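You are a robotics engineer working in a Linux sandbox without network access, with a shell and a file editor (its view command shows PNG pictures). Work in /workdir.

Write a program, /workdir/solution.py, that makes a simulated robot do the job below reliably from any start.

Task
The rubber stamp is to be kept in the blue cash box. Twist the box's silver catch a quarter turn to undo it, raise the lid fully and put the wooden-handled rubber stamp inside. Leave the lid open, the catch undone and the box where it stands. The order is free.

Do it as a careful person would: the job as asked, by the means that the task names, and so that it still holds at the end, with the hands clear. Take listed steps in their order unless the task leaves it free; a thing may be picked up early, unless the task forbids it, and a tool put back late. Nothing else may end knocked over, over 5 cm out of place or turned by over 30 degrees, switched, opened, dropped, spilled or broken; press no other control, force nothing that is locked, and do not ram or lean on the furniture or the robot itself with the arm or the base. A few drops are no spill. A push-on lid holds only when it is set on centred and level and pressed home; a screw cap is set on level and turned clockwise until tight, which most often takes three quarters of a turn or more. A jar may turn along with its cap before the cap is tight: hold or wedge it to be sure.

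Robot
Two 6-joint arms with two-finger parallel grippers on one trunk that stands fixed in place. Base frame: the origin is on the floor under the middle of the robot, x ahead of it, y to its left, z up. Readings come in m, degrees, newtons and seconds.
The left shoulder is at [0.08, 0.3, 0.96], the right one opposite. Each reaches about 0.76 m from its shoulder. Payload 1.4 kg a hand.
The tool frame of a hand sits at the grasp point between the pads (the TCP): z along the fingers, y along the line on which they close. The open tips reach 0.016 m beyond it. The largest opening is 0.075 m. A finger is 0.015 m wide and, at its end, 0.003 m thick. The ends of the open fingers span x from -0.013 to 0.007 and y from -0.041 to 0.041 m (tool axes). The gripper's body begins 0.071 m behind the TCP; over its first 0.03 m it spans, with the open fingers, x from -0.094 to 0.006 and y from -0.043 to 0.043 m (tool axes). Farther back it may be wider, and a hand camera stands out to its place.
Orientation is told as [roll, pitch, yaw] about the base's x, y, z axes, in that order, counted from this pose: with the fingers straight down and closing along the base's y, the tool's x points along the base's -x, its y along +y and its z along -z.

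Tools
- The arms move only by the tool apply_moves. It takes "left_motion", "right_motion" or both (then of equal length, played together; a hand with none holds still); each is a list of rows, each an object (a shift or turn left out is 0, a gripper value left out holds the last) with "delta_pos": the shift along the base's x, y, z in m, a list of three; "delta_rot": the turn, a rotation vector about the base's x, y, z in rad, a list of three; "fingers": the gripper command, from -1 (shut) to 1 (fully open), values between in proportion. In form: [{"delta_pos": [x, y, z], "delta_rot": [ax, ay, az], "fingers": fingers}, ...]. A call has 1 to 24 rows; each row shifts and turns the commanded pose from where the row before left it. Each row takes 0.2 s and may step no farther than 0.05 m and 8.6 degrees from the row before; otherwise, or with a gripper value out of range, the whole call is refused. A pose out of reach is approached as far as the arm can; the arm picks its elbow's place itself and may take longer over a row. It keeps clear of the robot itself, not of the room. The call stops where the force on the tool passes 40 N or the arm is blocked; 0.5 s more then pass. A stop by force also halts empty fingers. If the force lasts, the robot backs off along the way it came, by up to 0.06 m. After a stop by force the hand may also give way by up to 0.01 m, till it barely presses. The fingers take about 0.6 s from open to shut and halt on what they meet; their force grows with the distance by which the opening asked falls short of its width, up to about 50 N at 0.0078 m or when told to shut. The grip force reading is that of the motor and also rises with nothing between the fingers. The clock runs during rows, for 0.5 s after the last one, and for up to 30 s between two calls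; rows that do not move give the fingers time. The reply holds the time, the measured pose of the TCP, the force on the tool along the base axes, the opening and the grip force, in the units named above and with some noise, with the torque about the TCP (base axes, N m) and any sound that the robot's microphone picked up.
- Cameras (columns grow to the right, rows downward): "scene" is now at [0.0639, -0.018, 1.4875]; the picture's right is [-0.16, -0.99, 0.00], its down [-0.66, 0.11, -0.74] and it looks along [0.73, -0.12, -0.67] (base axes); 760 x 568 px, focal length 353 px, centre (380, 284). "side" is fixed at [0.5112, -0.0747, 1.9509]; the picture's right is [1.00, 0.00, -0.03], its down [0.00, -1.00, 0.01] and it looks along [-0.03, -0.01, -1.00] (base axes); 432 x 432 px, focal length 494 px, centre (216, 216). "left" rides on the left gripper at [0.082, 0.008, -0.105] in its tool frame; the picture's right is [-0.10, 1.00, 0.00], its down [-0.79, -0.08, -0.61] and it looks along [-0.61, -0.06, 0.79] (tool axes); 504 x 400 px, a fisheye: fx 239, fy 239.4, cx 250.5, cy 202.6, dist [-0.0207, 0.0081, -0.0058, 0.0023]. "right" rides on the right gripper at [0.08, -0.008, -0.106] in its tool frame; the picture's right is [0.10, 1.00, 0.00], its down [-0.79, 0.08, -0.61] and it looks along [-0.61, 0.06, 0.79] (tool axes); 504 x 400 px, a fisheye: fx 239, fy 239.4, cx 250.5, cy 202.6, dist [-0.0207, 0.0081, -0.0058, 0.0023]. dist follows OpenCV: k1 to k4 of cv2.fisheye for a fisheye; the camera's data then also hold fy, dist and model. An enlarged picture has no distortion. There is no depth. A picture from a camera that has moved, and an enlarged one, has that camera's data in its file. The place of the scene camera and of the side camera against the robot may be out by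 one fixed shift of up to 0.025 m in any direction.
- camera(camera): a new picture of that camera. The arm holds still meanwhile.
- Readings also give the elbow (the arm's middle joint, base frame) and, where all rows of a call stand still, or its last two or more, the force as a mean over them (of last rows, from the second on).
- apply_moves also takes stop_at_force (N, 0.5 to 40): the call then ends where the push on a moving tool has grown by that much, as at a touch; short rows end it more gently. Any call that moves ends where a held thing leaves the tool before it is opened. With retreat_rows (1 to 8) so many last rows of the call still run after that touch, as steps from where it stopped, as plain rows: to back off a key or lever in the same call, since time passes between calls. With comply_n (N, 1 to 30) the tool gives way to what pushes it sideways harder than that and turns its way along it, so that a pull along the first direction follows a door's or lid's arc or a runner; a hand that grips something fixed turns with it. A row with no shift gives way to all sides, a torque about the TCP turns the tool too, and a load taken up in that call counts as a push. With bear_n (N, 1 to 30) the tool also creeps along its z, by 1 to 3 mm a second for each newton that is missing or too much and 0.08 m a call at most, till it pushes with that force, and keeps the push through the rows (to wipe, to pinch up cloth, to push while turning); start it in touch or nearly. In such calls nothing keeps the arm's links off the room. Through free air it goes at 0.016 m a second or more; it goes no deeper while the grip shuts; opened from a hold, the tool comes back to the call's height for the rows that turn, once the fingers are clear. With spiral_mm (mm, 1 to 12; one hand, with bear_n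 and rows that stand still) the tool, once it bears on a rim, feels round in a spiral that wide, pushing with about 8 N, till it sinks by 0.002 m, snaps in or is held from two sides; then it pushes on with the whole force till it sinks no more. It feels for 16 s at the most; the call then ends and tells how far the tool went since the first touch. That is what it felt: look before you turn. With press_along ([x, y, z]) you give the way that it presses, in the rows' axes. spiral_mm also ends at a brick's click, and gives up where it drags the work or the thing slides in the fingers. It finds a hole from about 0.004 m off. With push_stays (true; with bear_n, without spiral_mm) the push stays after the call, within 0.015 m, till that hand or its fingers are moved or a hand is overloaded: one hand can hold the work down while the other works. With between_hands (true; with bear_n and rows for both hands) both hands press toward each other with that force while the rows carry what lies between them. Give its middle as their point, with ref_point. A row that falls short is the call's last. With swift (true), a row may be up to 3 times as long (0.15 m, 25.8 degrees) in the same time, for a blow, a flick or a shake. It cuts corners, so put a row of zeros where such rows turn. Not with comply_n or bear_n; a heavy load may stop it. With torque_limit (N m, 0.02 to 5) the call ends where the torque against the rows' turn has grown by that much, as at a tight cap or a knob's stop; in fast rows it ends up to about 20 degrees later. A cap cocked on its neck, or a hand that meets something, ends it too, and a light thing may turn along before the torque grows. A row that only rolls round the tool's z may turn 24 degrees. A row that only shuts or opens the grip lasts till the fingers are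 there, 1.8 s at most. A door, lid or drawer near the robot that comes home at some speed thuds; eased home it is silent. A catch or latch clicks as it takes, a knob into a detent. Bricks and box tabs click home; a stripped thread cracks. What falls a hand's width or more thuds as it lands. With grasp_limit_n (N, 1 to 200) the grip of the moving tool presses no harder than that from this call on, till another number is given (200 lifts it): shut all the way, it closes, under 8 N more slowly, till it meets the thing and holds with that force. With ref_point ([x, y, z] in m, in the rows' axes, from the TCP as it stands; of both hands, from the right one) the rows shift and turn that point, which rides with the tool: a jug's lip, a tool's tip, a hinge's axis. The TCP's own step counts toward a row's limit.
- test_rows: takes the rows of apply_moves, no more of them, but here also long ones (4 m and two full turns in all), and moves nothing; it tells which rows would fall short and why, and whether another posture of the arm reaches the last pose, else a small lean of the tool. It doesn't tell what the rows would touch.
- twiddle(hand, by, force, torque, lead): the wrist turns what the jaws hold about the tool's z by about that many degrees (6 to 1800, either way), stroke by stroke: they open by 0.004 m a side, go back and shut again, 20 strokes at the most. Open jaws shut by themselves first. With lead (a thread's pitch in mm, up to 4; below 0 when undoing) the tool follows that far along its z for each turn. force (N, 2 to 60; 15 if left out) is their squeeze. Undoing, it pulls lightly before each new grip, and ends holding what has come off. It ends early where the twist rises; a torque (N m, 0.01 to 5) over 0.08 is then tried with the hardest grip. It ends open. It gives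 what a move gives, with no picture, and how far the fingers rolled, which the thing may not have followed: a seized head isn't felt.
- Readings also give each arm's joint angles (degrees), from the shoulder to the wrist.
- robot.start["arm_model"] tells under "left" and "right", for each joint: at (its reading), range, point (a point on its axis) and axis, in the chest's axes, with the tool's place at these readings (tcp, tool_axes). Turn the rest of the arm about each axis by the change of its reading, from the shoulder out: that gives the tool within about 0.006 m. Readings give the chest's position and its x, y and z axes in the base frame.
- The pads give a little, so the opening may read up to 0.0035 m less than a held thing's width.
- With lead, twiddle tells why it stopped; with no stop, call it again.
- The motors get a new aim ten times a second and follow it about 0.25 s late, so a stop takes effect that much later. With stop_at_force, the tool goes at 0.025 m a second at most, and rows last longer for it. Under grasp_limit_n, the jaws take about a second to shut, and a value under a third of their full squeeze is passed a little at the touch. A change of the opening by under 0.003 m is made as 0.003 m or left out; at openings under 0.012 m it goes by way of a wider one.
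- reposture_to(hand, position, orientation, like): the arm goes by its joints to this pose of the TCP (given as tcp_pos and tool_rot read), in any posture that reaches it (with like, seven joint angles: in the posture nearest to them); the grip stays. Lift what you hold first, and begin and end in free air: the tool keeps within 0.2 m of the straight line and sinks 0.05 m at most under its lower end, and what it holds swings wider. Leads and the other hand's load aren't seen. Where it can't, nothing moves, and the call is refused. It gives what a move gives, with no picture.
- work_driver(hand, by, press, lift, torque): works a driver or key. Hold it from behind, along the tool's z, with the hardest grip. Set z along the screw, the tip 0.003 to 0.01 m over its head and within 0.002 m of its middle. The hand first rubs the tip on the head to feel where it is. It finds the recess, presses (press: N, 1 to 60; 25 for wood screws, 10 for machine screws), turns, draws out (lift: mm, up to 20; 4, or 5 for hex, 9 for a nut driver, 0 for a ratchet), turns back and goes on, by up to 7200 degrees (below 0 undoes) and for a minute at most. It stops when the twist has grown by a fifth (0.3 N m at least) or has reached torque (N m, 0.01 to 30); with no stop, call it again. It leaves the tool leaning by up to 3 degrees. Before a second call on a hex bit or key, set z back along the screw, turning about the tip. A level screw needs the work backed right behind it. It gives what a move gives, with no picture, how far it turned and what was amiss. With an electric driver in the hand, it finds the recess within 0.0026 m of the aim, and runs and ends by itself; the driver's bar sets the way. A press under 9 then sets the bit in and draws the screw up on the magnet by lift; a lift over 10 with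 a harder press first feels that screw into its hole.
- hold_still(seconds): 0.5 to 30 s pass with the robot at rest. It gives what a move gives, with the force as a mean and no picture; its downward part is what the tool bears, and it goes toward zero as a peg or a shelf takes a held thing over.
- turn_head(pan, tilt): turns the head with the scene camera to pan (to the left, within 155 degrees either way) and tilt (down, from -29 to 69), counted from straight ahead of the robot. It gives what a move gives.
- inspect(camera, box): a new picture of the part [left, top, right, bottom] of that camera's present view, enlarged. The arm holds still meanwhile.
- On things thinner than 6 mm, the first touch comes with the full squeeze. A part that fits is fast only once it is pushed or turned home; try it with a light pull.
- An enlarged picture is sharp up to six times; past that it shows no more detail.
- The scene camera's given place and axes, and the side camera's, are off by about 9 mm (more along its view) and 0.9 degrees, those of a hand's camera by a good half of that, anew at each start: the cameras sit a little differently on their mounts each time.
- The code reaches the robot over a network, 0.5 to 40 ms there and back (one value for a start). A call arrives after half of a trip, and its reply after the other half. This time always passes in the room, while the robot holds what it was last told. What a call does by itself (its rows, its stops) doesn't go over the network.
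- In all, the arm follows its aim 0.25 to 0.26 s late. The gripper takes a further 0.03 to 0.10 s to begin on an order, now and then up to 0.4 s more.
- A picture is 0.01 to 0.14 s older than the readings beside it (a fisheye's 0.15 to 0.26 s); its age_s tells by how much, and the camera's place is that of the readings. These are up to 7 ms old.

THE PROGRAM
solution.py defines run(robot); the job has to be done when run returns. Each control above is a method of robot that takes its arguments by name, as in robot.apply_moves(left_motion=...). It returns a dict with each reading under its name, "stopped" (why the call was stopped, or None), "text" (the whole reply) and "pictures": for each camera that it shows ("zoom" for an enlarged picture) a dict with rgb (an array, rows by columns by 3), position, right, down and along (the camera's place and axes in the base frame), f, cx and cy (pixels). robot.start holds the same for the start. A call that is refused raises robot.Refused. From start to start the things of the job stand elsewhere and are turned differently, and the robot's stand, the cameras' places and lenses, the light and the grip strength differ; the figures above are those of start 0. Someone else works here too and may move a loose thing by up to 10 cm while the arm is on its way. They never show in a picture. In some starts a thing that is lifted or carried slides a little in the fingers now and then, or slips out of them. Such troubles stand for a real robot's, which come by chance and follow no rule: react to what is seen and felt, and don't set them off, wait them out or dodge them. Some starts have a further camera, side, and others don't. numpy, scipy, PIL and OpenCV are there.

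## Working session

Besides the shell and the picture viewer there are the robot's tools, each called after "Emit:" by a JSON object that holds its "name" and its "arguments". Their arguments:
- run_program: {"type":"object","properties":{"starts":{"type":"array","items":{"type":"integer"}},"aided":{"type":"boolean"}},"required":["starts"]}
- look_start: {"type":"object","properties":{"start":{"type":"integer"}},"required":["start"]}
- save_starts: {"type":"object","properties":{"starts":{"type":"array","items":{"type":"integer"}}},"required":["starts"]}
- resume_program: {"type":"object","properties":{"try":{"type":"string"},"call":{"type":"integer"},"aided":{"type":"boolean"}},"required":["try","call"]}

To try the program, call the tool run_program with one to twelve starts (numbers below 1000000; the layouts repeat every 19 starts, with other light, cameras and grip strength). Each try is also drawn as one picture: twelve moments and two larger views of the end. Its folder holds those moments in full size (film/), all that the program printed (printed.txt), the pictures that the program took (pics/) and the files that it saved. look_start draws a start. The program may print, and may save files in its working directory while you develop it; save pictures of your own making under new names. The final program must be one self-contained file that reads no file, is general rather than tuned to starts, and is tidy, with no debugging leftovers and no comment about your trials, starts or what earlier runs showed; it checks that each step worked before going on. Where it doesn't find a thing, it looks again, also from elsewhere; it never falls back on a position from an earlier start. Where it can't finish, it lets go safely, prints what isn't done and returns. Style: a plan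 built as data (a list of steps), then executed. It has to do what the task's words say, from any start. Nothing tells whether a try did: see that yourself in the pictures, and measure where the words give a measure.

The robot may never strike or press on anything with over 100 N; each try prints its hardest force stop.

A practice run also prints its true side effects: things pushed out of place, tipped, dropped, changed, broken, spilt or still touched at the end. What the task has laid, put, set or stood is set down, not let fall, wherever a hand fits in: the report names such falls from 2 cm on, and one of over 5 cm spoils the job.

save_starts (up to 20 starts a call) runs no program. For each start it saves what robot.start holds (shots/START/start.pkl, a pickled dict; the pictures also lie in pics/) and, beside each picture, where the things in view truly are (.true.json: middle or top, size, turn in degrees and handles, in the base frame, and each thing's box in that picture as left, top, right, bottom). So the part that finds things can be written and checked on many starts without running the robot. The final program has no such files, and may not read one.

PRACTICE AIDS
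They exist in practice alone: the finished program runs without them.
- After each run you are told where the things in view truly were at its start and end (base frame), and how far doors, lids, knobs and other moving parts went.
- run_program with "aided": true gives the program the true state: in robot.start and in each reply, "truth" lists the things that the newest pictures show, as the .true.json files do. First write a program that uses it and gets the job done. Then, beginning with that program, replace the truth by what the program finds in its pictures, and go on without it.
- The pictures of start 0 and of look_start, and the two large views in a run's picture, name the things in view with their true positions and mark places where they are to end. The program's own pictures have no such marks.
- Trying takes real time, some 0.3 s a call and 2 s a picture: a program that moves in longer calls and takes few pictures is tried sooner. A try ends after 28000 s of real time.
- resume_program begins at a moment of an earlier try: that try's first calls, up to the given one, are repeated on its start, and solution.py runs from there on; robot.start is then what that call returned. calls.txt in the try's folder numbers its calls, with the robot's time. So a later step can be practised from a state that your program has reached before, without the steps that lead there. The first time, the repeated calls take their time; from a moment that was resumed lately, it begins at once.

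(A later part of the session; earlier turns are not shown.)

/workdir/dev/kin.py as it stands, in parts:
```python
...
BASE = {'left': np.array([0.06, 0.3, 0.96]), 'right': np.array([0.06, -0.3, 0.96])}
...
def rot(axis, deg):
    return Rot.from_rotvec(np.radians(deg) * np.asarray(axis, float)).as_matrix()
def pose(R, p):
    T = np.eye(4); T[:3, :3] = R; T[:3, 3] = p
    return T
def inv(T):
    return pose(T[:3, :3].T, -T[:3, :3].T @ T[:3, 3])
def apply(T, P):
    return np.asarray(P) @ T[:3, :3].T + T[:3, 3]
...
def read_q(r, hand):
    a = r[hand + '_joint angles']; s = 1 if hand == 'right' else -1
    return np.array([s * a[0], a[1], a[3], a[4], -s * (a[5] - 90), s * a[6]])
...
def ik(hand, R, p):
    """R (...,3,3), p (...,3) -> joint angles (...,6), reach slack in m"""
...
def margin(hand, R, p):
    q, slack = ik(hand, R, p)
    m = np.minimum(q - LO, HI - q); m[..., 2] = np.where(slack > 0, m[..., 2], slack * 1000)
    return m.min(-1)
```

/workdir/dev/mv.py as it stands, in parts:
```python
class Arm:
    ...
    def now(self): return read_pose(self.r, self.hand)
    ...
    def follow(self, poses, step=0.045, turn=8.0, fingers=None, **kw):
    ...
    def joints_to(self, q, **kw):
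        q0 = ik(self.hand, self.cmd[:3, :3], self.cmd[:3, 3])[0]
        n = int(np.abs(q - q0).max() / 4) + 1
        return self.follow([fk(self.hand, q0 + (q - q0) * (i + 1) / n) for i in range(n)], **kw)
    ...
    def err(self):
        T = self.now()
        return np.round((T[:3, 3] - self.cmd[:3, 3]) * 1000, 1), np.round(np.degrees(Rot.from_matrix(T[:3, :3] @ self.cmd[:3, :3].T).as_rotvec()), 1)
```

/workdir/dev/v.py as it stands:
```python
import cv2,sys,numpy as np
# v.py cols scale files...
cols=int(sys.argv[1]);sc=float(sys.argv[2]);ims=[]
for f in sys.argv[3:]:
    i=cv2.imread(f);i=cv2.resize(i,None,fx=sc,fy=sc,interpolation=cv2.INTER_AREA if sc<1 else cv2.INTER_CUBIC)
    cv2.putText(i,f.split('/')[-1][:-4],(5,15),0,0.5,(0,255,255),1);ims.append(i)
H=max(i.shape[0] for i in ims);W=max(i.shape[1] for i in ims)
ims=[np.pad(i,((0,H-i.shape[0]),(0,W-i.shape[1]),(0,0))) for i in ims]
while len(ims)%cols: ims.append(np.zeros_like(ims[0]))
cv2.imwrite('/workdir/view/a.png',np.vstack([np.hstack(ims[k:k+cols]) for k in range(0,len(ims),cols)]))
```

View /workdir/view/a.png

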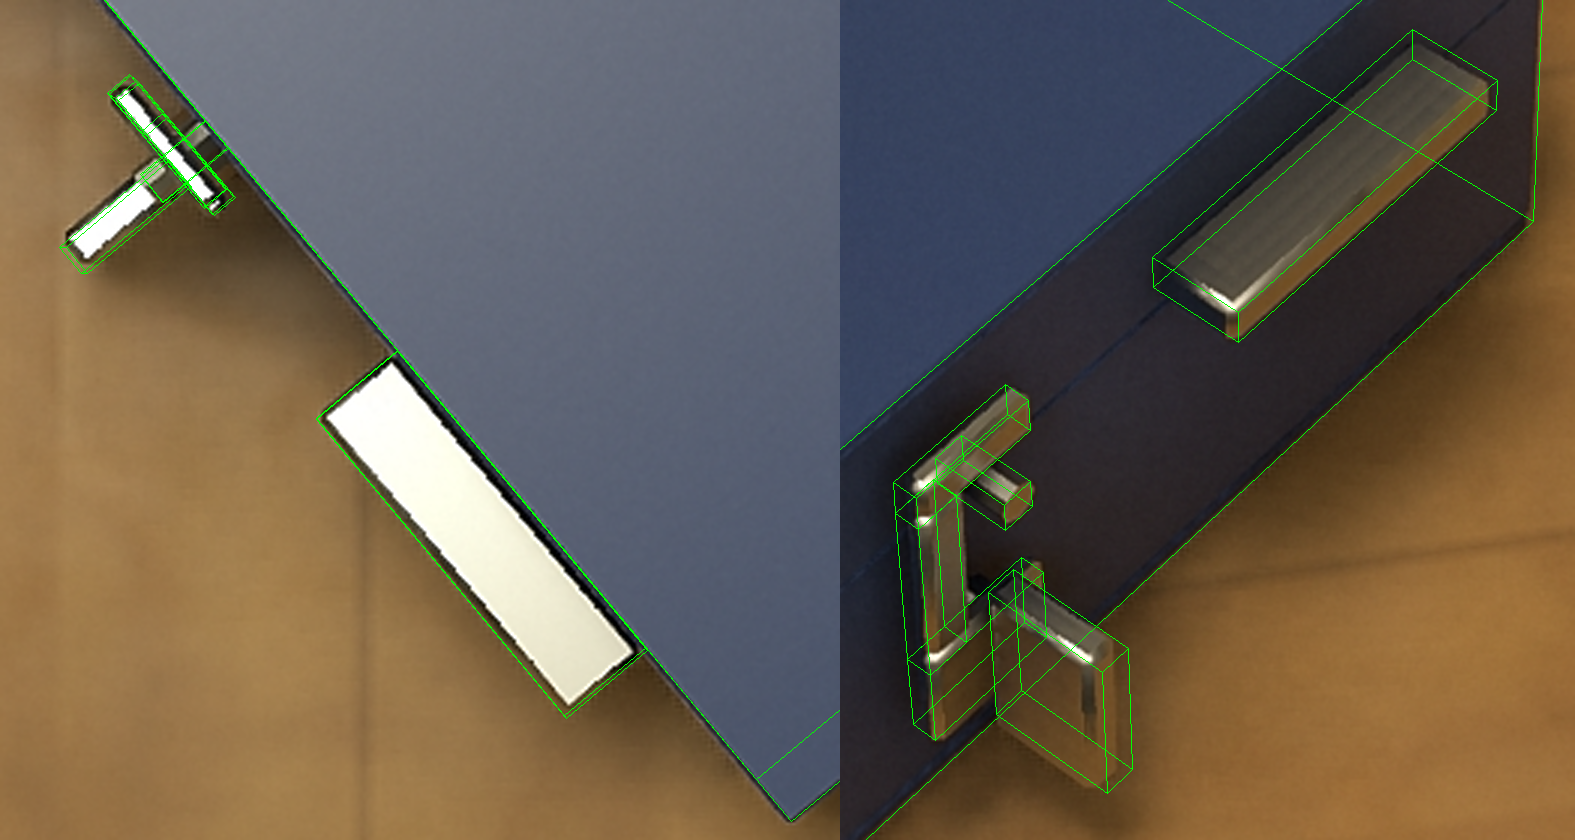

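```bash
cd /workdir/dev; cat > geo.py <<'E'
from kin import *
import json,glob,itertools
def layout(s):
    T={}
    for f in glob.glob(f'/workdir/shots/{s}/pics/*.true.json'):
        for t in json.load(open(f))['things']: T[t['name']]=t
    b=T['cash box']; c=T['cash box catch']; l=T['cash box lid']; st=T['rubber stamp']
    d=np.array(l['pivot'])-c['pivot']
    return pose(rot([0,0,1],np.degrees(np.arctan2(d[1],d[0]))),b['centre'][:2]+[0.9]), pose(rot([0,0,1],st['yaw']),st['centre'][:2]+[0.9])
ZS=[16,0,-14,-34,-46,-53,-64]
def finger_pts(step=3):
    P=[]
    z=16.
    while z>=-64:
        x0=np.interp(-z,-np.array(ZS),[-6,-20,-34,-55,-75,-97,-97]); x1=np.interp(-z,[-16,64],[6,8]); t=np.interp(-z,[-16,0,10,52],[3,5,7.5,22])
        st=step*(1 if z>-15 else 2)
        for x in np.linspace(x0,x1,int((x1-x0)/st)+2): P+=[(x,0,z),(x,t,z)]
        for y in np.linspace(0,t,int(t/st)+2)[1:-1]: P+=[(x0,y,z),(x1,y,z)]
        z-=step*(0.7 if z>-15 else 1.3)
    return np.array(P)/1000
def boxsurf(lo,hi,st):
    ax=[np.linspace(a,b,int((b-a)/st)+2) for a,b in zip(lo,hi)]
    G=np.stack(np.meshgrid(*ax,indexing='ij'),-1).reshape(-1,3)
    return G[((G==lo)|(G==hi)).any(1)]/1000
FING=finger_pts()
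def body_pts(hand):
    s=1 if hand=='left' else -1
    cyl=np.array([(-44+30*np.cos(a),30*np.sin(a),z) for a in np.arange(0,6.28,0.4) for z in range(-90,-170,-12)])/1000
    stalk=np.array([(x,s*8*(x+44)/126+dy,-107+dz) for x in range(-10,80,8) for dy in(-5,5) for dz in (-5,5)])/1000
    u=np.array([v for v in itertools.product((-1,0,1),repeat=3) if any(v)],float);u/=np.linalg.norm(u,axis=1)[:,None]
    cam=np.array([0.086,s*0.008,-0.111])+u*0.017
    return np.vstack([boxsurf([-100,-43,-90],[8,43,-64],10),boxsurf([-95,-15,-107],[-75,15,-90],10),cyl,stalk,cam])
BODY={h:body_pts(h) for h in BASE}
def hand_pts(hand,opening):
    f=FING+[0,opening/2,0]
    return np.vstack([f,f*[1,-1,1],BODY[hand]])
def sdbox(P,b):
    lo=np.array(b[0::2])/1000;hi=np.array(b[1::2])/1000
    q=np.abs(P-(lo+hi)/2)-(hi-lo)/2
    return np.linalg.norm(np.maximum(q,0),axis=-1)+np.minimum(q.max(-1),0)
BOX=[-85,85,-125,125,0,80];TAB=[-100,-85,-95,-41,59,65];PIN=[-97,-85,-2.5,2.5,58,63]
WING=[-112,-93,-2.5,2.5,16,42];HOOK=[[-92.5,-89.5,-8,13,22,36],[-92.5,-89.5,7,13,36,66],[-92.5,-89.5,-7,13,66,72]]
E
cat > reach1.py <<'E'
from geo import *
import sys
Rs=Rot.random(150000,random_state=0).as_matrix(); Rs=Rs[Rs[:,2,2]<0.15]
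tips={'top':[-0.094,-0.010,0.069],'mid':[-0.095,0.025,0.066],'end':[-0.094,0.036,0.039],'wingR':[-0.107,-0.007,0.039],'wingL':[-0.107,0.010,0.035],'wlow':[-0.107,0.007,0.02]}
for s in (2,9,11,12,14,18,4,1,16,10):
    B,S=layout(s)
    for h in BASE:
        H=hand_pts(h,0).astype(np.float32);line=f'{s} {h:5s}'
        for n,t in tips.items():
            p=apply(B,t)-Rs[:,:,2]*0.016
            m=margin(h,Rs,p);ok=np.where(m>1)[0]
            if not len(ok): line+=f' | {n} none';continue
            Rb=(B[:3,:3].T@Rs[ok]).astype(np.float32);pb=apply(inv(B),p[ok]).astype(np.float32)
            def cl(H,i):
                P=np.einsum('nij,kj->nki',Rb[i],H)+pb[i][:,None]
                return np.minimum(np.minimum(sdbox(P,BOX),sdbox(P,TAB)),P[...,2]).min(1)
            c=cl(H[::25],slice(None));i=np.argsort(-c)[:400];c=cl(H,i);j=i[c.argmax()]
            line+=f' | {n} {c.max()*1000:5.1f} z{np.round(Rb[j][:,2],1)} x{np.round(Rb[j][:,0],1)}' if n in sys.argv else f' | {n} {c.max()*1000:5.1f}'
        print(line,flush=True)
E
time python3 reach1.py
```

```text
2 left  | top  -3.6 | mid  -5.5 | end -21.4 | wingR -17.2 | wingL -21.0 | wlow -30.5
2 right | top  -5.9 | mid  -5.9 | end -20.4 | wingR -27.6 | wingL -23.9 | wlow -28.8
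9 left  | top  -2.7 | mid  -7.2 | end -25.3 | wingR  -8.8 | wingL -18.1 | wlow -20.2
9 right | top  -3.6 | mid  -5.0 | end -20.4 | wingR -17.5 | wingL -20.0 | wlow -29.9
11 left  | top  -0.4 | mid  -1.9 | end -14.2 | wingR  -8.4 | wingL -11.5 | wlow -18.2
11 right | top  -5.3 | mid  -6.0 | end -22.3 | wingR -28.7 | wingL -25.9 | wlow -32.1
12 left  | top  -1.6 | mid  -3.0 | end -18.2 | wingR -12.4 | wingL -15.3 | wlow -20.4
12 right | top -12.0 | mid -10.8 | end -31.0 | wingR -38.0 | wingL -37.8 | wlow -37.8
14 left  | top  -2.5 | mid  -3.6 | end -17.5 | wingR -13.5 | wingL -15.9 | wlow -23.6
14 right | top  -2.5 | mid   2.9 | end   2.7 | wingR -16.8 | wingL  -6.7 | wlow -10.3
18 left  | top -16.6 | mid -31.0 | end -39.3 | wingR -38.2 | wingL -38.8 | wlow -38.3
18 right | top  -2.4 | mid  -3.1 | end -16.4 | wingR -12.2 | wingL -14.3 | wlow -22.3
4 left  | top  -0.5 | mid  -9.5 | end -21.1 | wingR  -1.8 | wingL -10.4 | wlow -16.0
4 right | top none | mid none | end none | wingR none | wingL none | wlow none
1 left  | top   6.2 | mid   5.3 | end  -1.8 | wingR  11.0 | wingL   5.1 | wlow   2.5
1 right | top none | mid none | end none | wingR none | wingL none | wlow none
16 left  | top   6.4 | mid   7.2 | end   3.1 | wingR  16.8 | wingL  16.2 | wlow  12.7
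16 right | top none | mid none | end none | wingR none | wingL none | wlow none
10 left  | top   6.9 | mid   7.6 | end   4.6 | wingR  17.0 | wingL  16.6 | wlow  15.0
10 right | top -16.8 | mid -36.8 | end -39.1 | wingR -37.5 | wingL -39.0 | wlow -38.7
real	0m35.777s
user	0m34.420s
sys	0m1.532s
```

```bash
cd /workdir/dev; cat > reach2.py <<'E'
from geo import *
import sys
rng=np.random.default_rng(0)
Rs0=Rot.random(60000,random_state=0).as_matrix(); Rs0=Rs0[Rs0[:,2,2]<0.15]
tips={'top':[-0.093,-0.009,0.069],'mid':[-0.093,0.022,0.066],'m60':[-0.093,0.032,0.058],'end':[-0.093,0.036,0.038],'wingR':[-0.110,-0.005,0.040],'wingL':[-0.110,0.011,0.033],'tab':[-0.098,-0.097,0.061],'tab2':[-0.098,-0.039,0.061]}
def best(B,h,t,o,side):
    H=hand_pts(h,o).astype(np.float32)
    def ev(Rs,tx,H):
        tip=np.stack([tx,np.full(len(tx),side*(o/2+0.0015)),np.full(len(tx),0.016)],1)
        p=apply(B,t)-np.einsum('nij,nj->ni',Rs,tip)
        m=margin(h,Rs,p);c=np.full(len(Rs),-1.);ok=np.where(m>0.5)[0]
        if len(ok):
            Rb=(B[:3,:3].T@Rs[ok]).astype(np.float32);pb=apply(inv(B),p[ok]).astype(np.float32)
            P=H@Rb.transpose(0,2,1)+pb[:,None]
            c[ok]=np.minimum(np.minimum(sdbox(P,BOX),sdbox(P,TAB)+(0.01 if t[1]<-0.03 else 0)),P[...,2]).min(1)
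        return c
    Rs=Rs0;tx=np.zeros(len(Rs));c=ev(Rs,tx,H[::23])
    i=np.argsort(-c)[:150];Rs=Rs[i];tx=tx[i];c=ev(Rs,tx,H)
    if c.max()<-0.5: return -1,None
    for sg in (5,3,2,1,1):
        i=np.argsort(-c)[:12];Rs,tx,c=Rs[i],tx[i],c[i]
        R2=Rot.from_rotvec(rng.normal(size=(144,3))*np.radians(sg)).as_matrix()@np.tile(Rs,(12,1,1));t2=np.clip(np.tile(tx,12)+rng.normal(size=144)*0.003,-0.005,0.005)
        Rs=np.vstack([Rs,R2]);tx=np.r_[tx,t2];c=np.r_[c,ev(R2,t2,H)]
    j=c.argmax();return c[j],B[:3,:3].T@Rs[j]
for s in map(int,sys.argv[1:]):
    B,S=layout(s)
    for n,t in tips.items():
        line=f'{s} {n:6s}'
        for h in BASE:
            res=[(best(B,h,t,o,side),o*side) for o,side in ((0,1),(0.04,1),(0.04,-1),(0.075,1),(0.075,-1))]
            (c,R),o=max(res,key=lambda r:r[0][0])
            if R is not None: line+=f' | {h} {c*1000:5.1f} o={o:6.3f} z{np.round(R[:,2],1)} x{np.round(R[:,0],1)}'
        print(line,flush=True)
E
export OMP_NUM_THREADS=1 OPENBLAS_NUM_THREADS=1; time (python3 reach2.py 2 9 11 4 > /tmp/r1 & python3 reach2.py 12 14 18 1 > /tmp/r2; wait); cat /tmp/r1 /tmp/r2
```

```text
2 top    | left  -2.6 o= 0.000 z[-0.7  0.  -0.8] x[0. 1. 0.] | right  -4.1 o= 0.000 z[-0.5 -0.7 -0.5] x[-0.6  0.7 -0.4]
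2 mid    | left  -4.5 o= 0.000 z[-0.7  0.  -0.7] x[0.1 1.  0. ] | right  -1.5 o=-0.075 z[-0.1 -1.  -0.2] x[ 0.3  0.2 -0.9]
2 m60    | left  -9.4 o= 0.000 z[-0.6  0.2 -0.7] x[0.2 1.  0.1] | right  -5.2 o=-0.075 z[-0.2 -0.9 -0.3] x[ 0.3  0.2 -0.9]
2 end    | left -21.3 o= 0.000 z[-0.6  0.2 -0.7] x[0.2 1.  0.1] | right -10.6 o=-0.075 z[-0.1 -1.   0.1] x[ 0.8 -0.2 -0.5]
2 wingR  | left -14.4 o= 0.000 z[-0.7  0.  -0.7] x[0.1 1.  0. ] | right -19.9 o= 0.075 z[-0.6 -0.7 -0.3] x[ 0.4  0.  -0.9]
2 wingL  | left -19.8 o= 0.000 z[-0.7  0.  -0.7] x[0. 1. 0.] | right -19.3 o= 0.075 z[-0.7 -0.5 -0.5] x[ 0.6  0.  -0.8]
2 tab    | left   2.1 o= 0.075 z[-0.3  1.  -0. ] x[ 0.6  0.2 -0.8] | right -22.7 o= 0.040 z[-0.5 -0.8 -0.2] x[-0.8  0.5 -0. ]
2 tab2   | left  -4.8 o= 0.000 z[-0.6 -0.  -0.8] x[ 0.  1. -0.] | right -11.8 o= 0.040 z[-0.5 -0.8 -0.4] x[-0.8  0.6 -0.2]
9 top    | left   6.3 o= 0.075 z[ 0.1  1.  -0.2] x[ 0.2 -0.3 -0.9] | right  -3.0 o= 0.000 z[-0.7 -0.  -0.7] x[-0.  1. -0.]
9 mid    | left  -5.2 o= 0.000 z[-0.5  0.6 -0.6] x[0.7 0.7 0.1] | right  -4.5 o= 0.000 z[-0.7 -0.  -0.7] x[-0.  1. -0.]
9 m60    | left -11.0 o= 0.000 z[-0.6  0.5 -0.6] x[0.7 0.8 0. ] | right  -8.9 o= 0.000 z[-0.6 -0.3 -0.7] x[-0.2  1.  -0.2]
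9 end    | left -16.7 o= 0.075 z[-0.2  1.  -0. ] x[1.  0.2 0.1] | right -20.3 o= 0.000 z[-0.6 -0.2 -0.8] x[-0.2  1.  -0.1]
9 wingR  | left   0.8 o= 0.075 z[-0.2  1.  -0.1] x[1.  0.2 0.1] | right -15.1 o= 0.000 z[-0.6 -0.3 -0.7] x[-0.3  0.9 -0.2]
9 wingL  | left  -3.5 o= 0.075 z[-0.2  1.  -0.1] x[0.9 0.2 0.2] | right -19.3 o= 0.000 z[-0.7 -0.2 -0.7] x[-0.2  1.  -0.1]
9 tab    | left  12.0 o= 0.000 z[ 0.  1. -0.] x[ 1. -0.  0.] | right  -4.9 o=-0.075 z[-0.7 -0.1 -0.7] x[ 0.3  0.9 -0.4]
9 tab2   | left   7.8 o= 0.075 z[ 0.   0.9 -0.4] x[ 0.4 -0.3 -0.9] | right  -5.9 o= 0.000 z[-0.6 -0.5 -0.7] x[-0.4  0.9 -0.3]
11 top    | left   4.4 o= 0.075 z[-0.1  0.9 -0.4] x[ 0.3 -0.4 -0.9] | right  -4.0 o= 0.000 z[-0.5 -0.7 -0.5] x[-0.5  0.7 -0.4]
11 mid    | left  -0.7 o= 0.075 z[-0.3  0.7 -0.6] x[ 0.6 -0.3 -0.7] | right  -3.8 o=-0.075 z[-0.2 -0.9 -0.3] x[ 0.3  0.2 -0.9]
11 m60    | left  -3.2 o= 0.075 z[-0.  1. -0.] x[ 1.  0. -0.] | right  -7.7 o=-0.075 z[-0.2 -1.  -0.2] x[ 0.3  0.2 -0.9]
11 end    | left  -5.6 o= 0.075 z[-0.1  1.  -0.1] x[1.  0.1 0.2] | right -14.2 o=-0.075 z[-0.2 -1.   0.1] x[ 0.8 -0.3 -0.6]
11 wingR  | left   1.0 o= 0.075 z[-0.2  1.  -0.1] x[1.  0.2 0.1] | right -21.3 o= 0.075 z[-0.7 -0.7 -0.3] x[ 0.4  0.1 -0.9]
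11 wingL  | left  -1.7 o= 0.075 z[-0.2  1.  -0.2] x[1.  0.2 0.2] | right -20.8 o= 0.075 z[-0.7 -0.5 -0.5] x[ 0.5  0.  -0.9]
11 tab    | left   8.4 o= 0.000 z[-0.1  1.  -0. ] x[1.  0.1 0. ] | right -16.4 o=-0.040 z[-0.9 -0.3 -0.3] x[ 0.3 -1.  -0. ]
11 tab2   | left   7.5 o= 0.040 z[-0.  1. -0.] x[ 1.  0. -0.] | right -11.0 o= 0.040 z[-0.5 -0.7 -0.4] x[-0.7  0.7 -0.2]
4 top    | left   6.4 o= 0.075 z[ 0.3  0.9 -0.2] x[ 0.2 -0.3 -0.9]
4 mid    | left  -0.5 o= 0.075 z[-0.1  1.  -0. ] x[1.  0.1 0. ]
4 m60    | left  -4.3 o= 0.075 z[-0.1  1.   0. ] x[1.  0.1 0.1]
4 end    | left  -8.7 o= 0.075 z[-0.1  1.  -0. ] x[1.  0.1 0.2]
4 wingR  | left   5.2 o= 0.075 z[-0.   1.  -0.1] x[1.  0.  0.2]
4 wingL  | left  -0.8 o= 0.075 z[-0.1  1.  -0.2] x[1.  0.1 0.2]
4 tab    | left  11.7 o= 0.000 z[0.2 1.  0. ] x[ 1.  -0.2  0. ]
4 tab2   | left   8.6 o= 0.075 z[0.4 0.9 0. ] x[ 0.7 -0.3 -0.7]
12 top    | left   4.2 o= 0.075 z[ 0.   1.  -0.3] x[ 0.3 -0.3 -0.9] | right  -7.5 o=-0.040 z[-0.9 -0.2 -0.4] x[ 0.2 -1.   0. ]
12 mid    | left  -2.7 o= 0.000 z[-0.5  0.4 -0.8] x[0.3 0.9 0.2] | right  -9.0 o= 0.000 z[-0.7 -0.4 -0.5] x[-0.5  0.9 -0. ]
12 m60    | left  -7.2 o= 0.000 z[-0.5  0.3 -0.8] x[0.3 0.9 0.2] | right -14.7 o= 0.075 z[-0.9 -0.3 -0.4] x[ 0.3  0.1 -0.9]
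12 end    | left -14.0 o= 0.075 z[-0.2  1.  -0. ] x[1.  0.2 0.2] | right -25.9 o= 0.075 z[-0.8 -0.3 -0.4] x[ 0.5 -0.2 -0.8]
12 wingR  | left  -3.1 o= 0.075 z[-0.2  1.  -0. ] x[0.9 0.2 0.3] | right -34.1 o= 0.040 z[-0.8 -0.5 -0.4] x[-0.6  0.8 -0.1]
12 wingL  | left  -5.6 o= 0.075 z[-0.3  1.  -0.1] x[1.  0.3 0.1] | right -33.4 o= 0.075 z[-0.9 -0.4 -0.3] x[ 0.3  0.1 -1. ]
12 tab    | left  11.4 o= 0.075 z[0. 1. 0.] x[ 0.9 -0.  -0.5] | right -28.8 o=-0.040 z[-1.  -0.2 -0.2] x[ 0.2 -1.   0. ]
12 tab2   | left   6.4 o= 0.075 z[-0.1  0.9 -0.3] x[ 0.4 -0.3 -0.9] | right -15.8 o=-0.040 z[-0.9 -0.1 -0.3] x[ 0.1 -1.  -0. ]
14 top    | left  -1.7 o= 0.000 z[-0.6 -0.  -0.8] x[ 0.  1. -0.] | right  -1.5 o= 0.000 z[-0.2 -0.8 -0.5] x[-0.6  0.5 -0.6]
14 mid    | left  -3.1 o= 0.000 z[-0.6  0.  -0.8] x[-0.  1.  0.] | right   7.0 o= 0.000 z[ 0. -1.  0.] x[ 1.  0. -0.]
14 m60    | left  -7.3 o= 0.000 z[-0.6 -0.  -0.8] x[-0.1  1.   0. ] | right   7.0 o= 0.000 z[ 0.1 -1.   0. ] x[ 1.   0.1 -0. ]
14 end    | left -17.2 o= 0.000 z[-0.5  0.  -0.8] x[0. 1. 0.] | right   7.0 o=-0.040 z[ 0.1 -1.   0.1] x[ 1.   0.1 -0. ]
14 wingR  | left  -9.9 o= 0.000 z[-0.6  0.  -0.8] x[-0.  1.  0.] | right   1.8 o=-0.075 z[-0.2 -1.  -0.1] x[ 1.  -0.2  0.2]
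14 wingL  | left -13.8 o= 0.000 z[-0.6  0.  -0.8] x[0. 1. 0.] | right   3.5 o=-0.075 z[-0.2 -1.  -0.2] x[ 1.  -0.2  0.2]
14 tab    | left   0.4 o= 0.075 z[-0.4  0.9 -0. ] x[ 0.6  0.2 -0.8] | right -16.9 o=-0.040 z[-0.8 -0.6 -0.3] x[ 0.6 -0.8  0. ]
14 tab2   | left  -3.0 o= 0.000 z[-0.6 -0.  -0.8] x[-0.  1.  0.] | right  -8.2 o= 0.040 z[-0.3 -0.8 -0.5] x[-0.8  0.5 -0.3]
18 top    | left  -8.2 o= 0.040 z[-0.9  0.3 -0.4] x[0.3 1.  0. ] | right  -1.3 o= 0.000 z[-0.4 -0.6 -0.7] x[-0.4  0.8 -0.5]
18 mid    | left -15.2 o=-0.040 z[-0.7  0.7 -0.3] x[-0.7 -0.7 -0. ] | right  -1.4 o=-0.075 z[-0.2 -0.9 -0.4] x[ 0.4  0.3 -0.9]
18 m60    | left -25.3 o=-0.040 z[-0.6  0.7 -0.2] x[-0.7 -0.7 -0. ] | right  -4.4 o=-0.075 z[-0.3 -0.8 -0.5] x[ 0.4  0.4 -0.8]
18 end    | left -38.0 o= 0.040 z[-0.8  0.5  0. ] x[ 0.5  0.8 -0. ] | right -10.5 o=-0.075 z[-0.1 -1.   0. ] x[ 0.8 -0.1 -0.6]
18 wingR  | left -37.1 o=-0.075 z[-1.   0.1 -0.2] x[ 0.2 -0.  -1. ] | right  -9.5 o= 0.000 z[-0.4 -0.6 -0.7] x[-0.4  0.8 -0.4]
18 wingL  | left -37.3 o=-0.040 z[-0.8  0.6 -0. ] x[0.6 0.8 0. ] | right -13.4 o= 0.075 z[-0.6 -0.6 -0.6] x[ 0.6  0.1 -0.8]
18 tab    | left   0.0 o= 0.075 z[-0.4  0.9 -0.1] x[ 0.4  0.1 -0.9] | right  -4.9 o= 0.000 z[-0.5 -0.6 -0.6] x[-0.5  0.8 -0.4]
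18 tab2   | left -10.1 o= 0.075 z[-0.5  0.8 -0.2] x[ 0.3 -0.1 -1. ] | right  -3.5 o= 0.000 z[-0.4 -0.6 -0.7] x[-0.5  0.8 -0.5]
1 top    | left   6.7 o=-0.075 z[ 0.7  0.7 -0. ] x[-0.6  0.5 -0.6]
1 mid    | left   7.0 o= 0.075 z[ 0.3  0.9 -0.1] x[ 1.  -0.3  0. ]
1 m60    | left   7.0 o= 0.075 z[ 0.2  1.  -0.1] x[ 1.  -0.2 -0. ]
1 end    | left   6.8 o= 0.075 z[ 0.2  1.  -0.2] x[ 1.  -0.2  0.2]
1 wingR  | left  20.7 o= 0.075 z[ 0.5  0.9 -0.1] x[ 0.8 -0.5 -0.4]
1 wingL  | left  18.0 o= 0.075 z[ 0.2  0.9 -0.3] x[ 1.  -0.1  0.2]
1 tab    | left  11.3 o=-0.075 z[ 0.2  0.9 -0.4] x[-0.  -0.4 -0.9]
1 tab2   | left   9.5 o= 0.000 z[0.6 0.8 0. ] x[ 0.8 -0.6  0. ]
real	1m11.629s
user	2m13.588s
sys	0m8.497s
```

```bash
cd /workdir/dev; cat > t3.py <<'E'
import pickle
def boxpose(r):
    T={t['name']:t for t in r['truth']}
    b=T['cash box']; c=T['cash box catch']; l=T['cash box lid']
    d=np.array(l['pivot'])-c['pivot']
    return pose(rot([0,0,1],np.degrees(np.arctan2(d[1],d[0]))),b['centre'][:2]+[b['foot_top_z'][0]])
def state(r):
    T={t['name']:t for t in r['truth']}
    return {k:T[k].get('now',T[k]['centre']) for k in ('cash box catch','cash box lid','cash box') if k in T}
def frame(z,x):
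    z=np.array(z,float);z/=np.linalg.norm(z);x=np.array(x,float);x-=z*(x@z);x/=np.linalg.norm(x)
    return np.stack([x,np.cross(z,x),z],1)
def run(robot):
    B=boxpose(robot.start); out=[]
    a = Arm(robot, 'left')
    a.follow([pose(a.cmd[:3,:3], a.cmd[:3,3]+[0,0,0.11])])
    R=frame([0.6,0,-0.8],[0,1,0]) if False else frame([0.55,0,-0.83],[-1,0,0])
    def at(p): return B@pose(R,np.array(p)/1000-R[:,2]*0.016)
    def snap(tag):
        r=robot.camera(camera='left'); out.append((tag,r['pictures']['left'],a.now(),read_q(a.r,'left'),a.r['left_opening'])); print(tag,a.err(),a.r['left_force'],state(r))
    T=at([-150,-14,110]); a.joints_to(ik('left',T[:3,:3],T[:3,3])[0]); snap('h0')
    out.append(('z',robot.inspect(camera='left',box=[160,130,350,280])['pictures']['zoom'],a.now(),0,a.r['left_opening']))
    a.follow([at([-130,-14,80])],fingers=-1); snap('h1')
    out.append(('z',robot.inspect(camera='left',box=[160,130,350,280])['pictures']['zoom'],a.now(),0,a.r['left_opening']))
    a.follow([at([-118,-14,56])],step=0.01); snap('h2')
    pickle.dump((B,out),open('o.pkl','wb'))
E
cat kin.py mv.py t3.py > ../solution.py
```

```text
(no output)
```

Emit:
{"name": "run_program", "arguments": {"starts": [6], "aided": true}}

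```text
start 6: the program ran to its end; ended at 6 s after 9 calls; force stops 0; side effects: none; picture: runs/006_start6/film.png
truly, at the start (base frame, m): cash box catch middle [0.495, 0.079, 0.937], turned to 0.0 degrees (shut 0.0, open 90.0); cash box lid middle [0.587, 0.087, 0.976], turned to -0.0 degrees (shut 0.0, open 105.0); rubber stamp middle [0.584, -0.161, 0.939], turned 138.0 degrees; cash box middle [0.591, 0.09, 0.927], turned 8.0 degrees; stock card middle [0.57, 0.34, 0.9], turned -90.0 degrees; top side drawer unit drawer middle [0.712, 0.15, 0.773], slid to 0.0 (shut 0.0, open 0.475); ink pad middle [0.76, 0.25, 0.908], turned 0.0 degrees; coin middle [0.78, -0.24, 0.901], turned 60.0 degrees; coin middle [0.78, -0.2, 0.901], turned 30.0 degrees; coin middle [0.78, -0.16, 0.901], turned 0.0 degrees; microfibre cloth middle [0.701, -0.579, 0.903], its own corners [[0.531, -0.745, 0.903], [0.855, -0.747, 0.904], [0.863, -0.424, 0.903], [0.54, -0.422, 0.905]], 100% lying open; second side drawer unit drawer middle [0.712, 0.15, 0.619], slid to 0.0 (shut 0.0, open 0.475); side cupboard door middle [0.515, -0.452, 0.485], turned to 0.0 degrees (shut 0.0, open 108.0)
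truly, at the end (base frame, m): cash box catch middle [0.495, 0.079, 0.937], turned to 0.0 degrees (shut 0.0, open 90.0); cash box lid middle [0.587, 0.087, 0.976], turned to -0.0 degrees (shut 0.0, open 105.0); rubber stamp middle [0.584, -0.161, 0.939], turned 138.0 degrees; cash box middle [0.591, 0.09, 0.927], turned 8.0 degrees; stock card middle [0.57, 0.34, 0.9], turned -90.0 degrees; top side drawer unit drawer middle [0.712, 0.15, 0.773], slid to 0.0 (shut 0.0, open 0.475); ink pad middle [0.76, 0.25, 0.908], turned 0.0 degrees; coin middle [0.78, -0.24, 0.901], turned 60.0 degrees; coin middle [0.78, -0.16, 0.901], turned 0.0 degrees; coin middle [0.78, -0.2, 0.901], turned 30.0 degrees; microfibre cloth middle [0.701, -0.579, 0.903], its own corners [[0.531, -0.745, 0.903], [0.855, -0.747, 0.904], [0.863, -0.424, 0.903], [0.54, -0.422, 0.905]], 100% lying open; second side drawer unit drawer middle [0.712, 0.15, 0.619], slid to 0.0 (shut 0.0, open 0.475); side cupboard door middle [0.515, -0.452, 0.485], turned to 0.0 degrees (shut 0.0, open 108.0)
truly, parts that move: cash box catch turns from 0 (shut) to 90 (open) degrees: 0 at the start, 0 to 0 on the way, 0 at the end; cash box lid turns from 0 (shut) to 105 (open) degrees: -0 at the start, -0 to -0 on the way, -0 at the end; top side drawer unit drawer slides from 0 (shut) to 475 (open) mm: 0 at the start, 0 to 0 on the way, 0 at the end; second side drawer unit drawer slides from 0 (shut) to 475 (open) mm: 0 at the start, 0 to 0 on the way, 0 at the end; side cupboard door turns from 0 (shut) to 108 (open) degrees: 0 at the start, 0 to 0 on the way, 0 at the end
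h0 (array([-1.3,  1.8, -8.2]), array([ 0.8,  1.4, -0.3])) [-0.9, 1.1, -2.5] {'cash box catch': 0.0, 'cash box lid': -0.0, 'cash box': [0.591, 0.09, 0.927]}
h1 (array([ 1. , -0.4,  5.1]), array([-0.4, -0.6,  0. ])) [-1.7, 1.0, 0.7] {'cash box catch': 0.0, 'cash box lid': -0.0, 'cash box': [0.591, 0.09, 0.927]}
h2 (array([ 0.2, -0.3,  7.3]), array([-0.2, -0.7,  0.2])) [1.1, -1.1, 2.3] {'cash box catch': 0.0, 'cash box lid': -0.0, 'cash box': [0.591, 0.09, 0.927]}
```

```bash
cd /workdir/dev; python3 - <<'E'
from geo import *
import pickle,cv2
B,out=pickle.load(open('../runs/006_start6/o.pkl','rb'))
def project(c,P):
    d=(P-c['position'])@np.stack([c['right'],c['down'],c['along']],1)
    if c.get('model')=='fisheye':
        r=np.hypot(d[:,0],d[:,1]);t=np.arctan2(r,d[:,2]);k=c['dist'];s=t*(1+k[0]*t**2+k[1]*t**4+k[2]*t**6+k[3]*t**8)/r
    else: s=1/d[:,2]
    return np.stack([c['cx']-.5+c['f']*d[:,0]*s,c['cy']-.5+c.get('fy',c['f'])*d[:,1]*s],1)
for i,(tag,c,T,q,o) in enumerate(out):
    im=c['rgb'].copy()
    for b in (BOX,TAB,WING):
        V=np.array(list(itertools.product(b[:2],b[2:4],b[4:])))/1000
        for j in range(8):
            for k in (1,2,4):
                if not j&k:
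                    u=project(c,apply(B,np.linspace(V[j],V[j|k],20)));cv2.polylines(im,[u.astype(np.int32)],False,(0,255,0),1)
    for s in (1,-1):
        u=project(c,apply(T,[[0.005,s*o/2,0.016]]))[0];cv2.circle(im,tuple(u.astype(int).tolist()),2,(255,0,0),1)
    cv2.imwrite(f'/tmp/p{i}.png',im[:,:,::-1])
E
python3 v.py 3 1.05 /tmp/p[0-4].png
```

```text
(no output)
```

View /workdir/view/a.png

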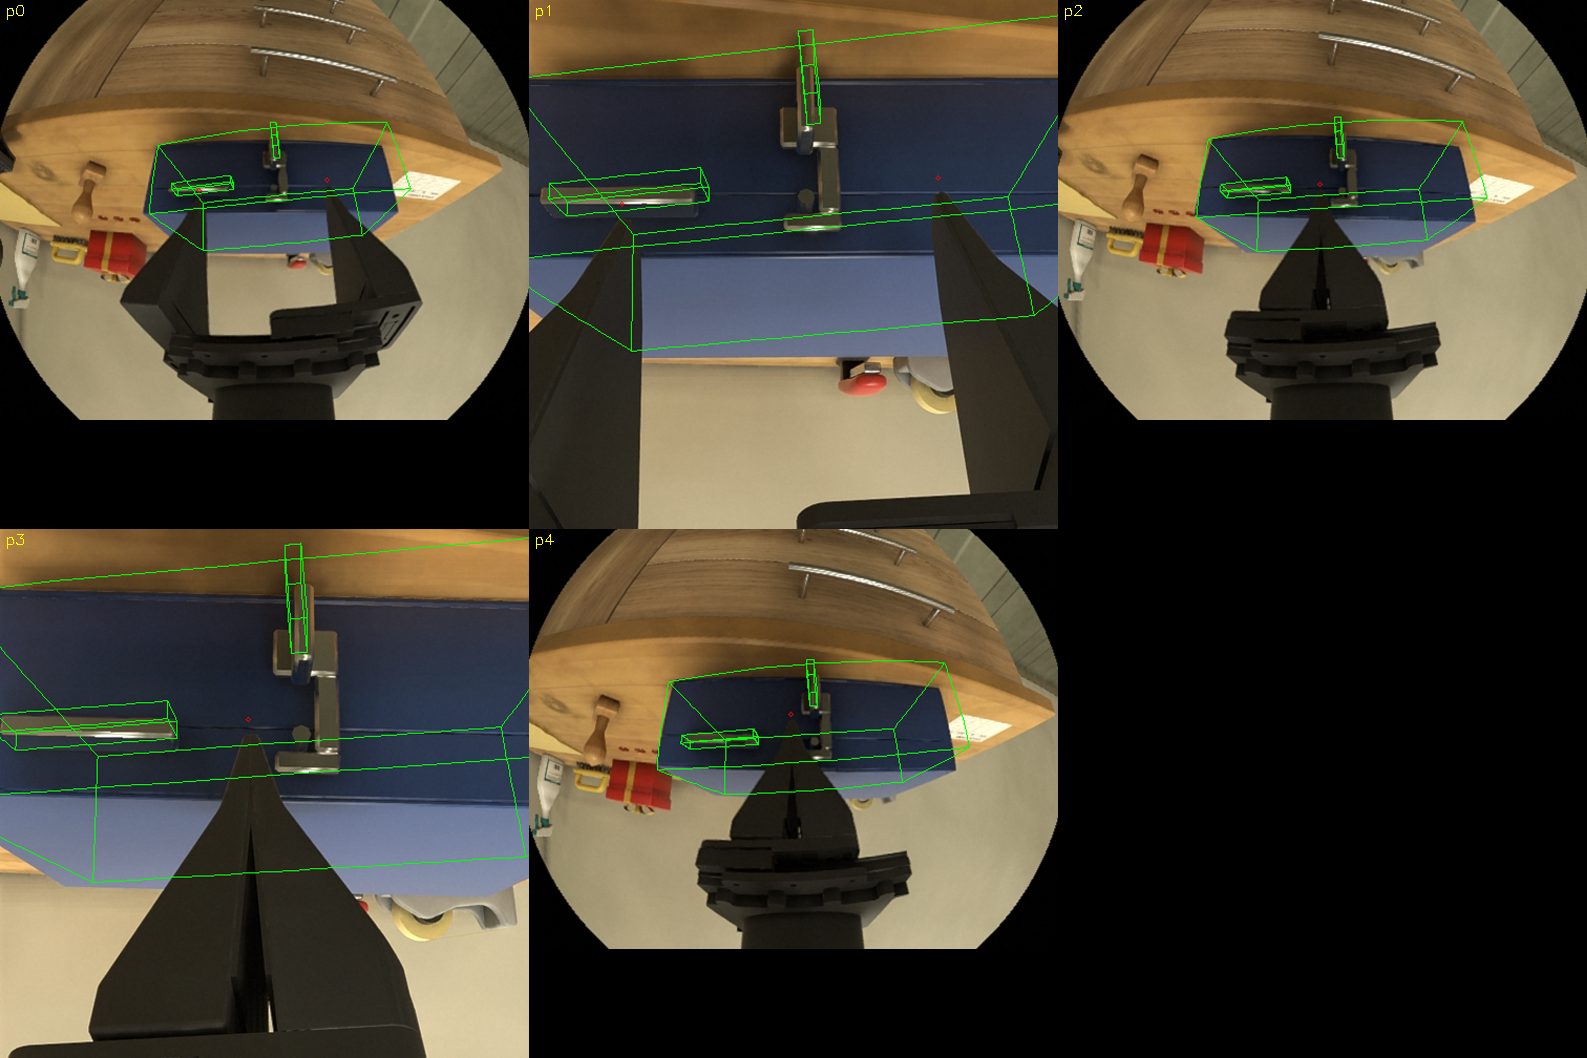

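```bash
cd /workdir/dev; cat > t4.py <<'E'
import pickle
def boxpose(r):
    T={t['name']:t for t in r['truth']}
    b=T['cash box']; c=T['cash box catch']; l=T['cash box lid']
    d=np.array(l['pivot'])-c['pivot']
    return pose(rot([0,0,1],np.degrees(np.arctan2(d[1],d[0]))),b['centre'][:2]+[b['foot_top_z'][0]])
def state(r):
    T={t['name']:t for t in r['truth']}
    return [T[k].get('now',T[k]['centre']) for k in ('cash box catch','cash box lid','cash box') if k in T]
def frame(z,x):
    z=np.array(z,float);z/=np.linalg.norm(z);x=np.array(x,float);x-=z*(x@z);x/=np.linalg.norm(x)
    return np.stack([x,np.cross(z,x),z],1)
def run(robot):
    np.set_printoptions(suppress=True,linewidth=200)
    B=boxpose(robot.start)
    a = Arm(robot, 'left')
    a.follow([pose(a.cmd[:3,:3], a.cmd[:3,3]+[0,0,0.11])])
    R=frame([0.55,0,-0.83],[-1,0,0])
    def at(p): return B@pose(R,np.array(p)/1000-R[:,2]*0.016)
    def log(tag):
        tip=apply(inv(B)@a.now(),[0,0,0.016])*1000
        print(tag,np.round(tip,1),'dq',np.round(ik('left',a.now()[:3,:3],a.now()[:3,3])[0]-ik('left',a.cmd[:3,:3],a.cmd[:3,3])[0],2),a.r['left_force'],state(a.r),[l for l in a.r['text'].split('\n') if 'sound' in l or 'heard' in l])
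    def go(p,n=2,**kw):
        T=at(p); C=T.copy(); C[:3,3]+=a.cmd[:3,3]-a.now()[:3,3]
        a.follow([C],step=0.01,**kw)
        for i in range(n):
            C=a.cmd.copy();e=T[:3,3]-a.now()[:3,3]
            if np.linalg.norm(e)<0.001: break
            C[:3,3]+=e; a.follow([C],step=0.01)
        log(p)
    T=at([-150,-14,110]); a.joints_to(ik('left',T[:3,:3],T[:3,3])[0],fingers=-1); log('h')
    a.follow([at([-118,-14,56])],step=0.01); log('h')
    go([-106,-12,37]); robot.camera(camera='left')
    for y in range(-9,16,3):
        C=a.cmd.copy();C[:3,3]+=B[:3,1]*0.003;a.follow([C]);log(y)
    robot.camera(camera='left')
    C=a.cmd.copy();C[:3,3]+=B[:3,1]*-0.003;a.follow([C]);log(y)
    for z in range(5):
        C=a.cmd.copy();C[2,3]-=0.003;a.follow([C]);log(z)
    robot.camera(camera='left')
    a.follow([at([-130,5,80])],step=0.02); log('h')
    robot.camera(camera='left')
E
cat kin.py mv.py t4.py > ../solution.py
```

```text
(no output)
```

Emit:
{"name": "run_program", "arguments": {"starts": [6], "aided": true}}

```text
start 6: the program ran to its end; ended at 19 s after 24 calls; force stops 0; side effects: none; picture: runs/007_start6/film.png
truly, at the start (base frame, m): cash box catch middle [0.495, 0.079, 0.937], turned to 0.0 degrees (shut 0.0, open 90.0); cash box lid middle [0.587, 0.087, 0.976], turned to -0.0 degrees (shut 0.0, open 105.0); rubber stamp middle [0.584, -0.161, 0.939], turned 138.0 degrees; cash box middle [0.591, 0.09, 0.927], turned 8.0 degrees; stock card middle [0.57, 0.34, 0.9], turned -90.0 degrees; top side drawer unit drawer middle [0.712, 0.15, 0.773], slid to 0.0 (shut 0.0, open 0.475); ink pad middle [0.76, 0.25, 0.908], turned 0.0 degrees; coin middle [0.78, -0.24, 0.901], turned 60.0 degrees; coin middle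 [0.78, -0.2, 0.901], turned 30.0 degrees; coin middle [0.78, -0.16, 0.901], turned 0.0 degrees; microfibre cloth middle [0.701, -0.579, 0.903], its own corners [[0.531, -0.745, 0.903], [0.855, -0.747, 0.904], [0.863, -0.424, 0.903], [0.54, -0.422, 0.905]], 100% lying open; second side drawer unit drawer middle [0.712, 0.15, 0.619], slid to 0.0 (shut 0.0, open 0.475); side cupboard door middle [0.515, -0.452, 0.485], turned to 0.0 degrees (shut 0.0, open 108.0)
truly, at the end (base frame, m): cash box catch middle [0.494, 0.084, 0.936], turned to 15.4 degrees (shut 0.0, open 90.0); cash box lid middle [0.587, 0.089, 0.976], turned to -0.0 degrees (shut 0.0, open 105.0); rubber stamp middle [0.584, -0.161, 0.939], turned 138.0 degrees; cash box middle [0.591, 0.092, 0.927], turned 7.0 degrees; stock card middle [0.57, 0.34, 0.9], turned -90.0 degrees; top side drawer unit drawer middle [0.712, 0.15, 0.773], slid to 0.0 (shut 0.0, open 0.475); ink pad middle [0.76, 0.25, 0.908], turned 0.0 degrees; coin middle [0.78, -0.24, 0.901], turned 60.0 degrees; coin middle [0.78, -0.2, 0.901], turned 30.0 degrees; coin middle [0.78, -0.16, 0.901], turned 0.0 degrees; microfibre cloth middle [0.701, -0.579, 0.903], its own corners [[0.531, -0.745, 0.903], [0.855, -0.747, 0.904], [0.863, -0.424, 0.903], [0.54, -0.422, 0.905]], 100% lying open; side cupboard door middle [0.515, -0.452, 0.485], turned to 0.0 degrees (shut 0.0, open 108.0)
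truly, parts that move: cash box catch turns from 0 (shut) to 90 (open) degrees: 0 at the start, 0 to 15.4 on the way, 15.4 at the end; cash box lid turns from 0 (shut) to 105 (open) degrees: -0 at the start, -0 to -0 on the way, -0 at the end; top side drawer unit drawer slides from 0 (shut) to 475 (open) mm: 0 at the start, 0 to 0 on the way, 0 at the end; second side drawer unit drawer slides from 0 (shut) to 475 (open) mm: 0 at the start, 0 to 0 on the way, 0 at the end; side cupboard door turns from 0 (shut) to 108 (open) degrees: 0 at the start, 0 to 0 on the way, 0 at the end
h [-151.4  -11.8  101.6] dq [ 0.21  0.74  0.37  0.38 -0.43  0.42] [-0.9, 1.1, -2.5] [0.0, -0.0, [0.591, 0.09, 0.927]] []
h [-118.6  -15.    63.2] dq [-0.23 -0.34 -0.97  0.91  0.3  -0.32] [-1.4, -0.3, 0.8] [0.0, -0.0, [0.591, 0.09, 0.927]] []
[-106, -12, 37] [-106.1  -11.6   37.7] dq [-0.19 -0.59 -0.72  0.9   0.27 -0.29] [-5.2, 2.8, -1.0] [0.0, -0.0, [0.591, 0.09, 0.927]] []
-9 [-105.4  -10.2   35.3] dq [-0.26 -0.11 -0.95  0.75  0.25 -0.39] [6.0, -3.4, 1.7] [0.0, -0.0, [0.591, 0.09, 0.927]] []
-6 [-105.6  -10.6   32.9] dq [-0.46  0.38 -1.19  0.52 -0.08 -0.31] [0.7, -3.6, 0.8] [0.0, -0.0, [0.591, 0.09, 0.927]] []
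-3 [-105.5  -10.8   32.3] dq [-0.65  0.52 -1.19  0.04 -0.34 -0.34] [3.6, -4.8, 1.7] [0.0, -0.0, [0.591, 0.09, 0.927]] []
0 [-105.4  -10.8   32.3] dq [-0.79  0.55 -1.15 -0.4  -0.66 -0.41] [2.8, -4.9, 2.4] [0.0, -0.0, [0.591, 0.09, 0.927]] []
3 [-105.4  -10.8   32.3] dq [-0.92  0.66 -1.26 -0.7  -1.05 -0.5 ] [3.7, -6.7, 0.9] [0.0, -0.0, [0.591, 0.09, 0.927]] []
6 [-105.4  -10.9   32.2] dq [-1.01  0.83 -1.45 -0.91 -1.56 -0.51] [4.2, -5.6, 1.6] [0.0, -0.0, [0.591, 0.09, 0.927]] []
9 [-105.4  -10.9   32.2] dq [-1.2   0.81 -1.27 -1.52 -1.81 -0.59] [3.4, -6.8, 1.4] [0.0, -0.0, [0.591, 0.09, 0.927]] []
12 [-105.2  -10.9   32.4] dq [-1.24  0.79 -1.2  -2.01 -2.4  -0.58] [3.7, -7.1, 1.6] [0.0, -0.0, [0.591, 0.09, 0.927]] []
15 [-105.6   -8.4   32.8] dq [-1.21  0.67 -1.1  -2.07 -2.74 -0.54] [4.2, -6.5, 0.4] [0.0, -0.0, [0.591, 0.091, 0.927]] []
15 [-105.8   -8.7   32.6] dq [-0.93  0.23 -0.4  -2.42 -2.86 -0.28] [-0.8, -2.7, -0.8] [0.0, -0.0, [0.591, 0.091, 0.927]] []
0 [-105.8   -8.7   32.5] dq [-0.93  0.17 -0.96 -1.79 -2.86 -0.28] [1.3, -5.1, 0.9] [0.0, -0.0, [0.591, 0.091, 0.927]] []
1 [-105.7   -8.7   32.3] dq [-0.93  0.11 -1.52 -1.18 -2.86 -0.28] [2.9, -5.5, 3.5] [0.0, -0.0, [0.591, 0.091, 0.927]] []
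2 [-105.8   -8.9   32.1] dq [-0.92 -0.02 -1.96 -0.67 -2.95 -0.26] [3.5, -6.1, 4.9] [0.0, -0.0, [0.591, 0.091, 0.927]] []
3 [-105.7   -9.    31.7] dq [-0.93 -0.3  -2.04 -0.56 -2.95 -0.25] [3.2, -6.3, 5.4] [0.0, -0.0, [0.591, 0.091, 0.927]] []
4 [-105.1   -9.4   30.7] dq [-1.01 -0.54 -1.98 -0.75 -2.71 -0.25] [5.3, -7.2, 6.5] [0.0, -0.0, [0.591, 0.091, 0.927]] []
h [-130.1    5.6   71.4] dq [ 0.22  0.98  0.15 -0.02 -0.5   0.34] [0.0, 1.3, -3.1] [15.4, -0.0, [0.591, 0.092, 0.927]] []
```

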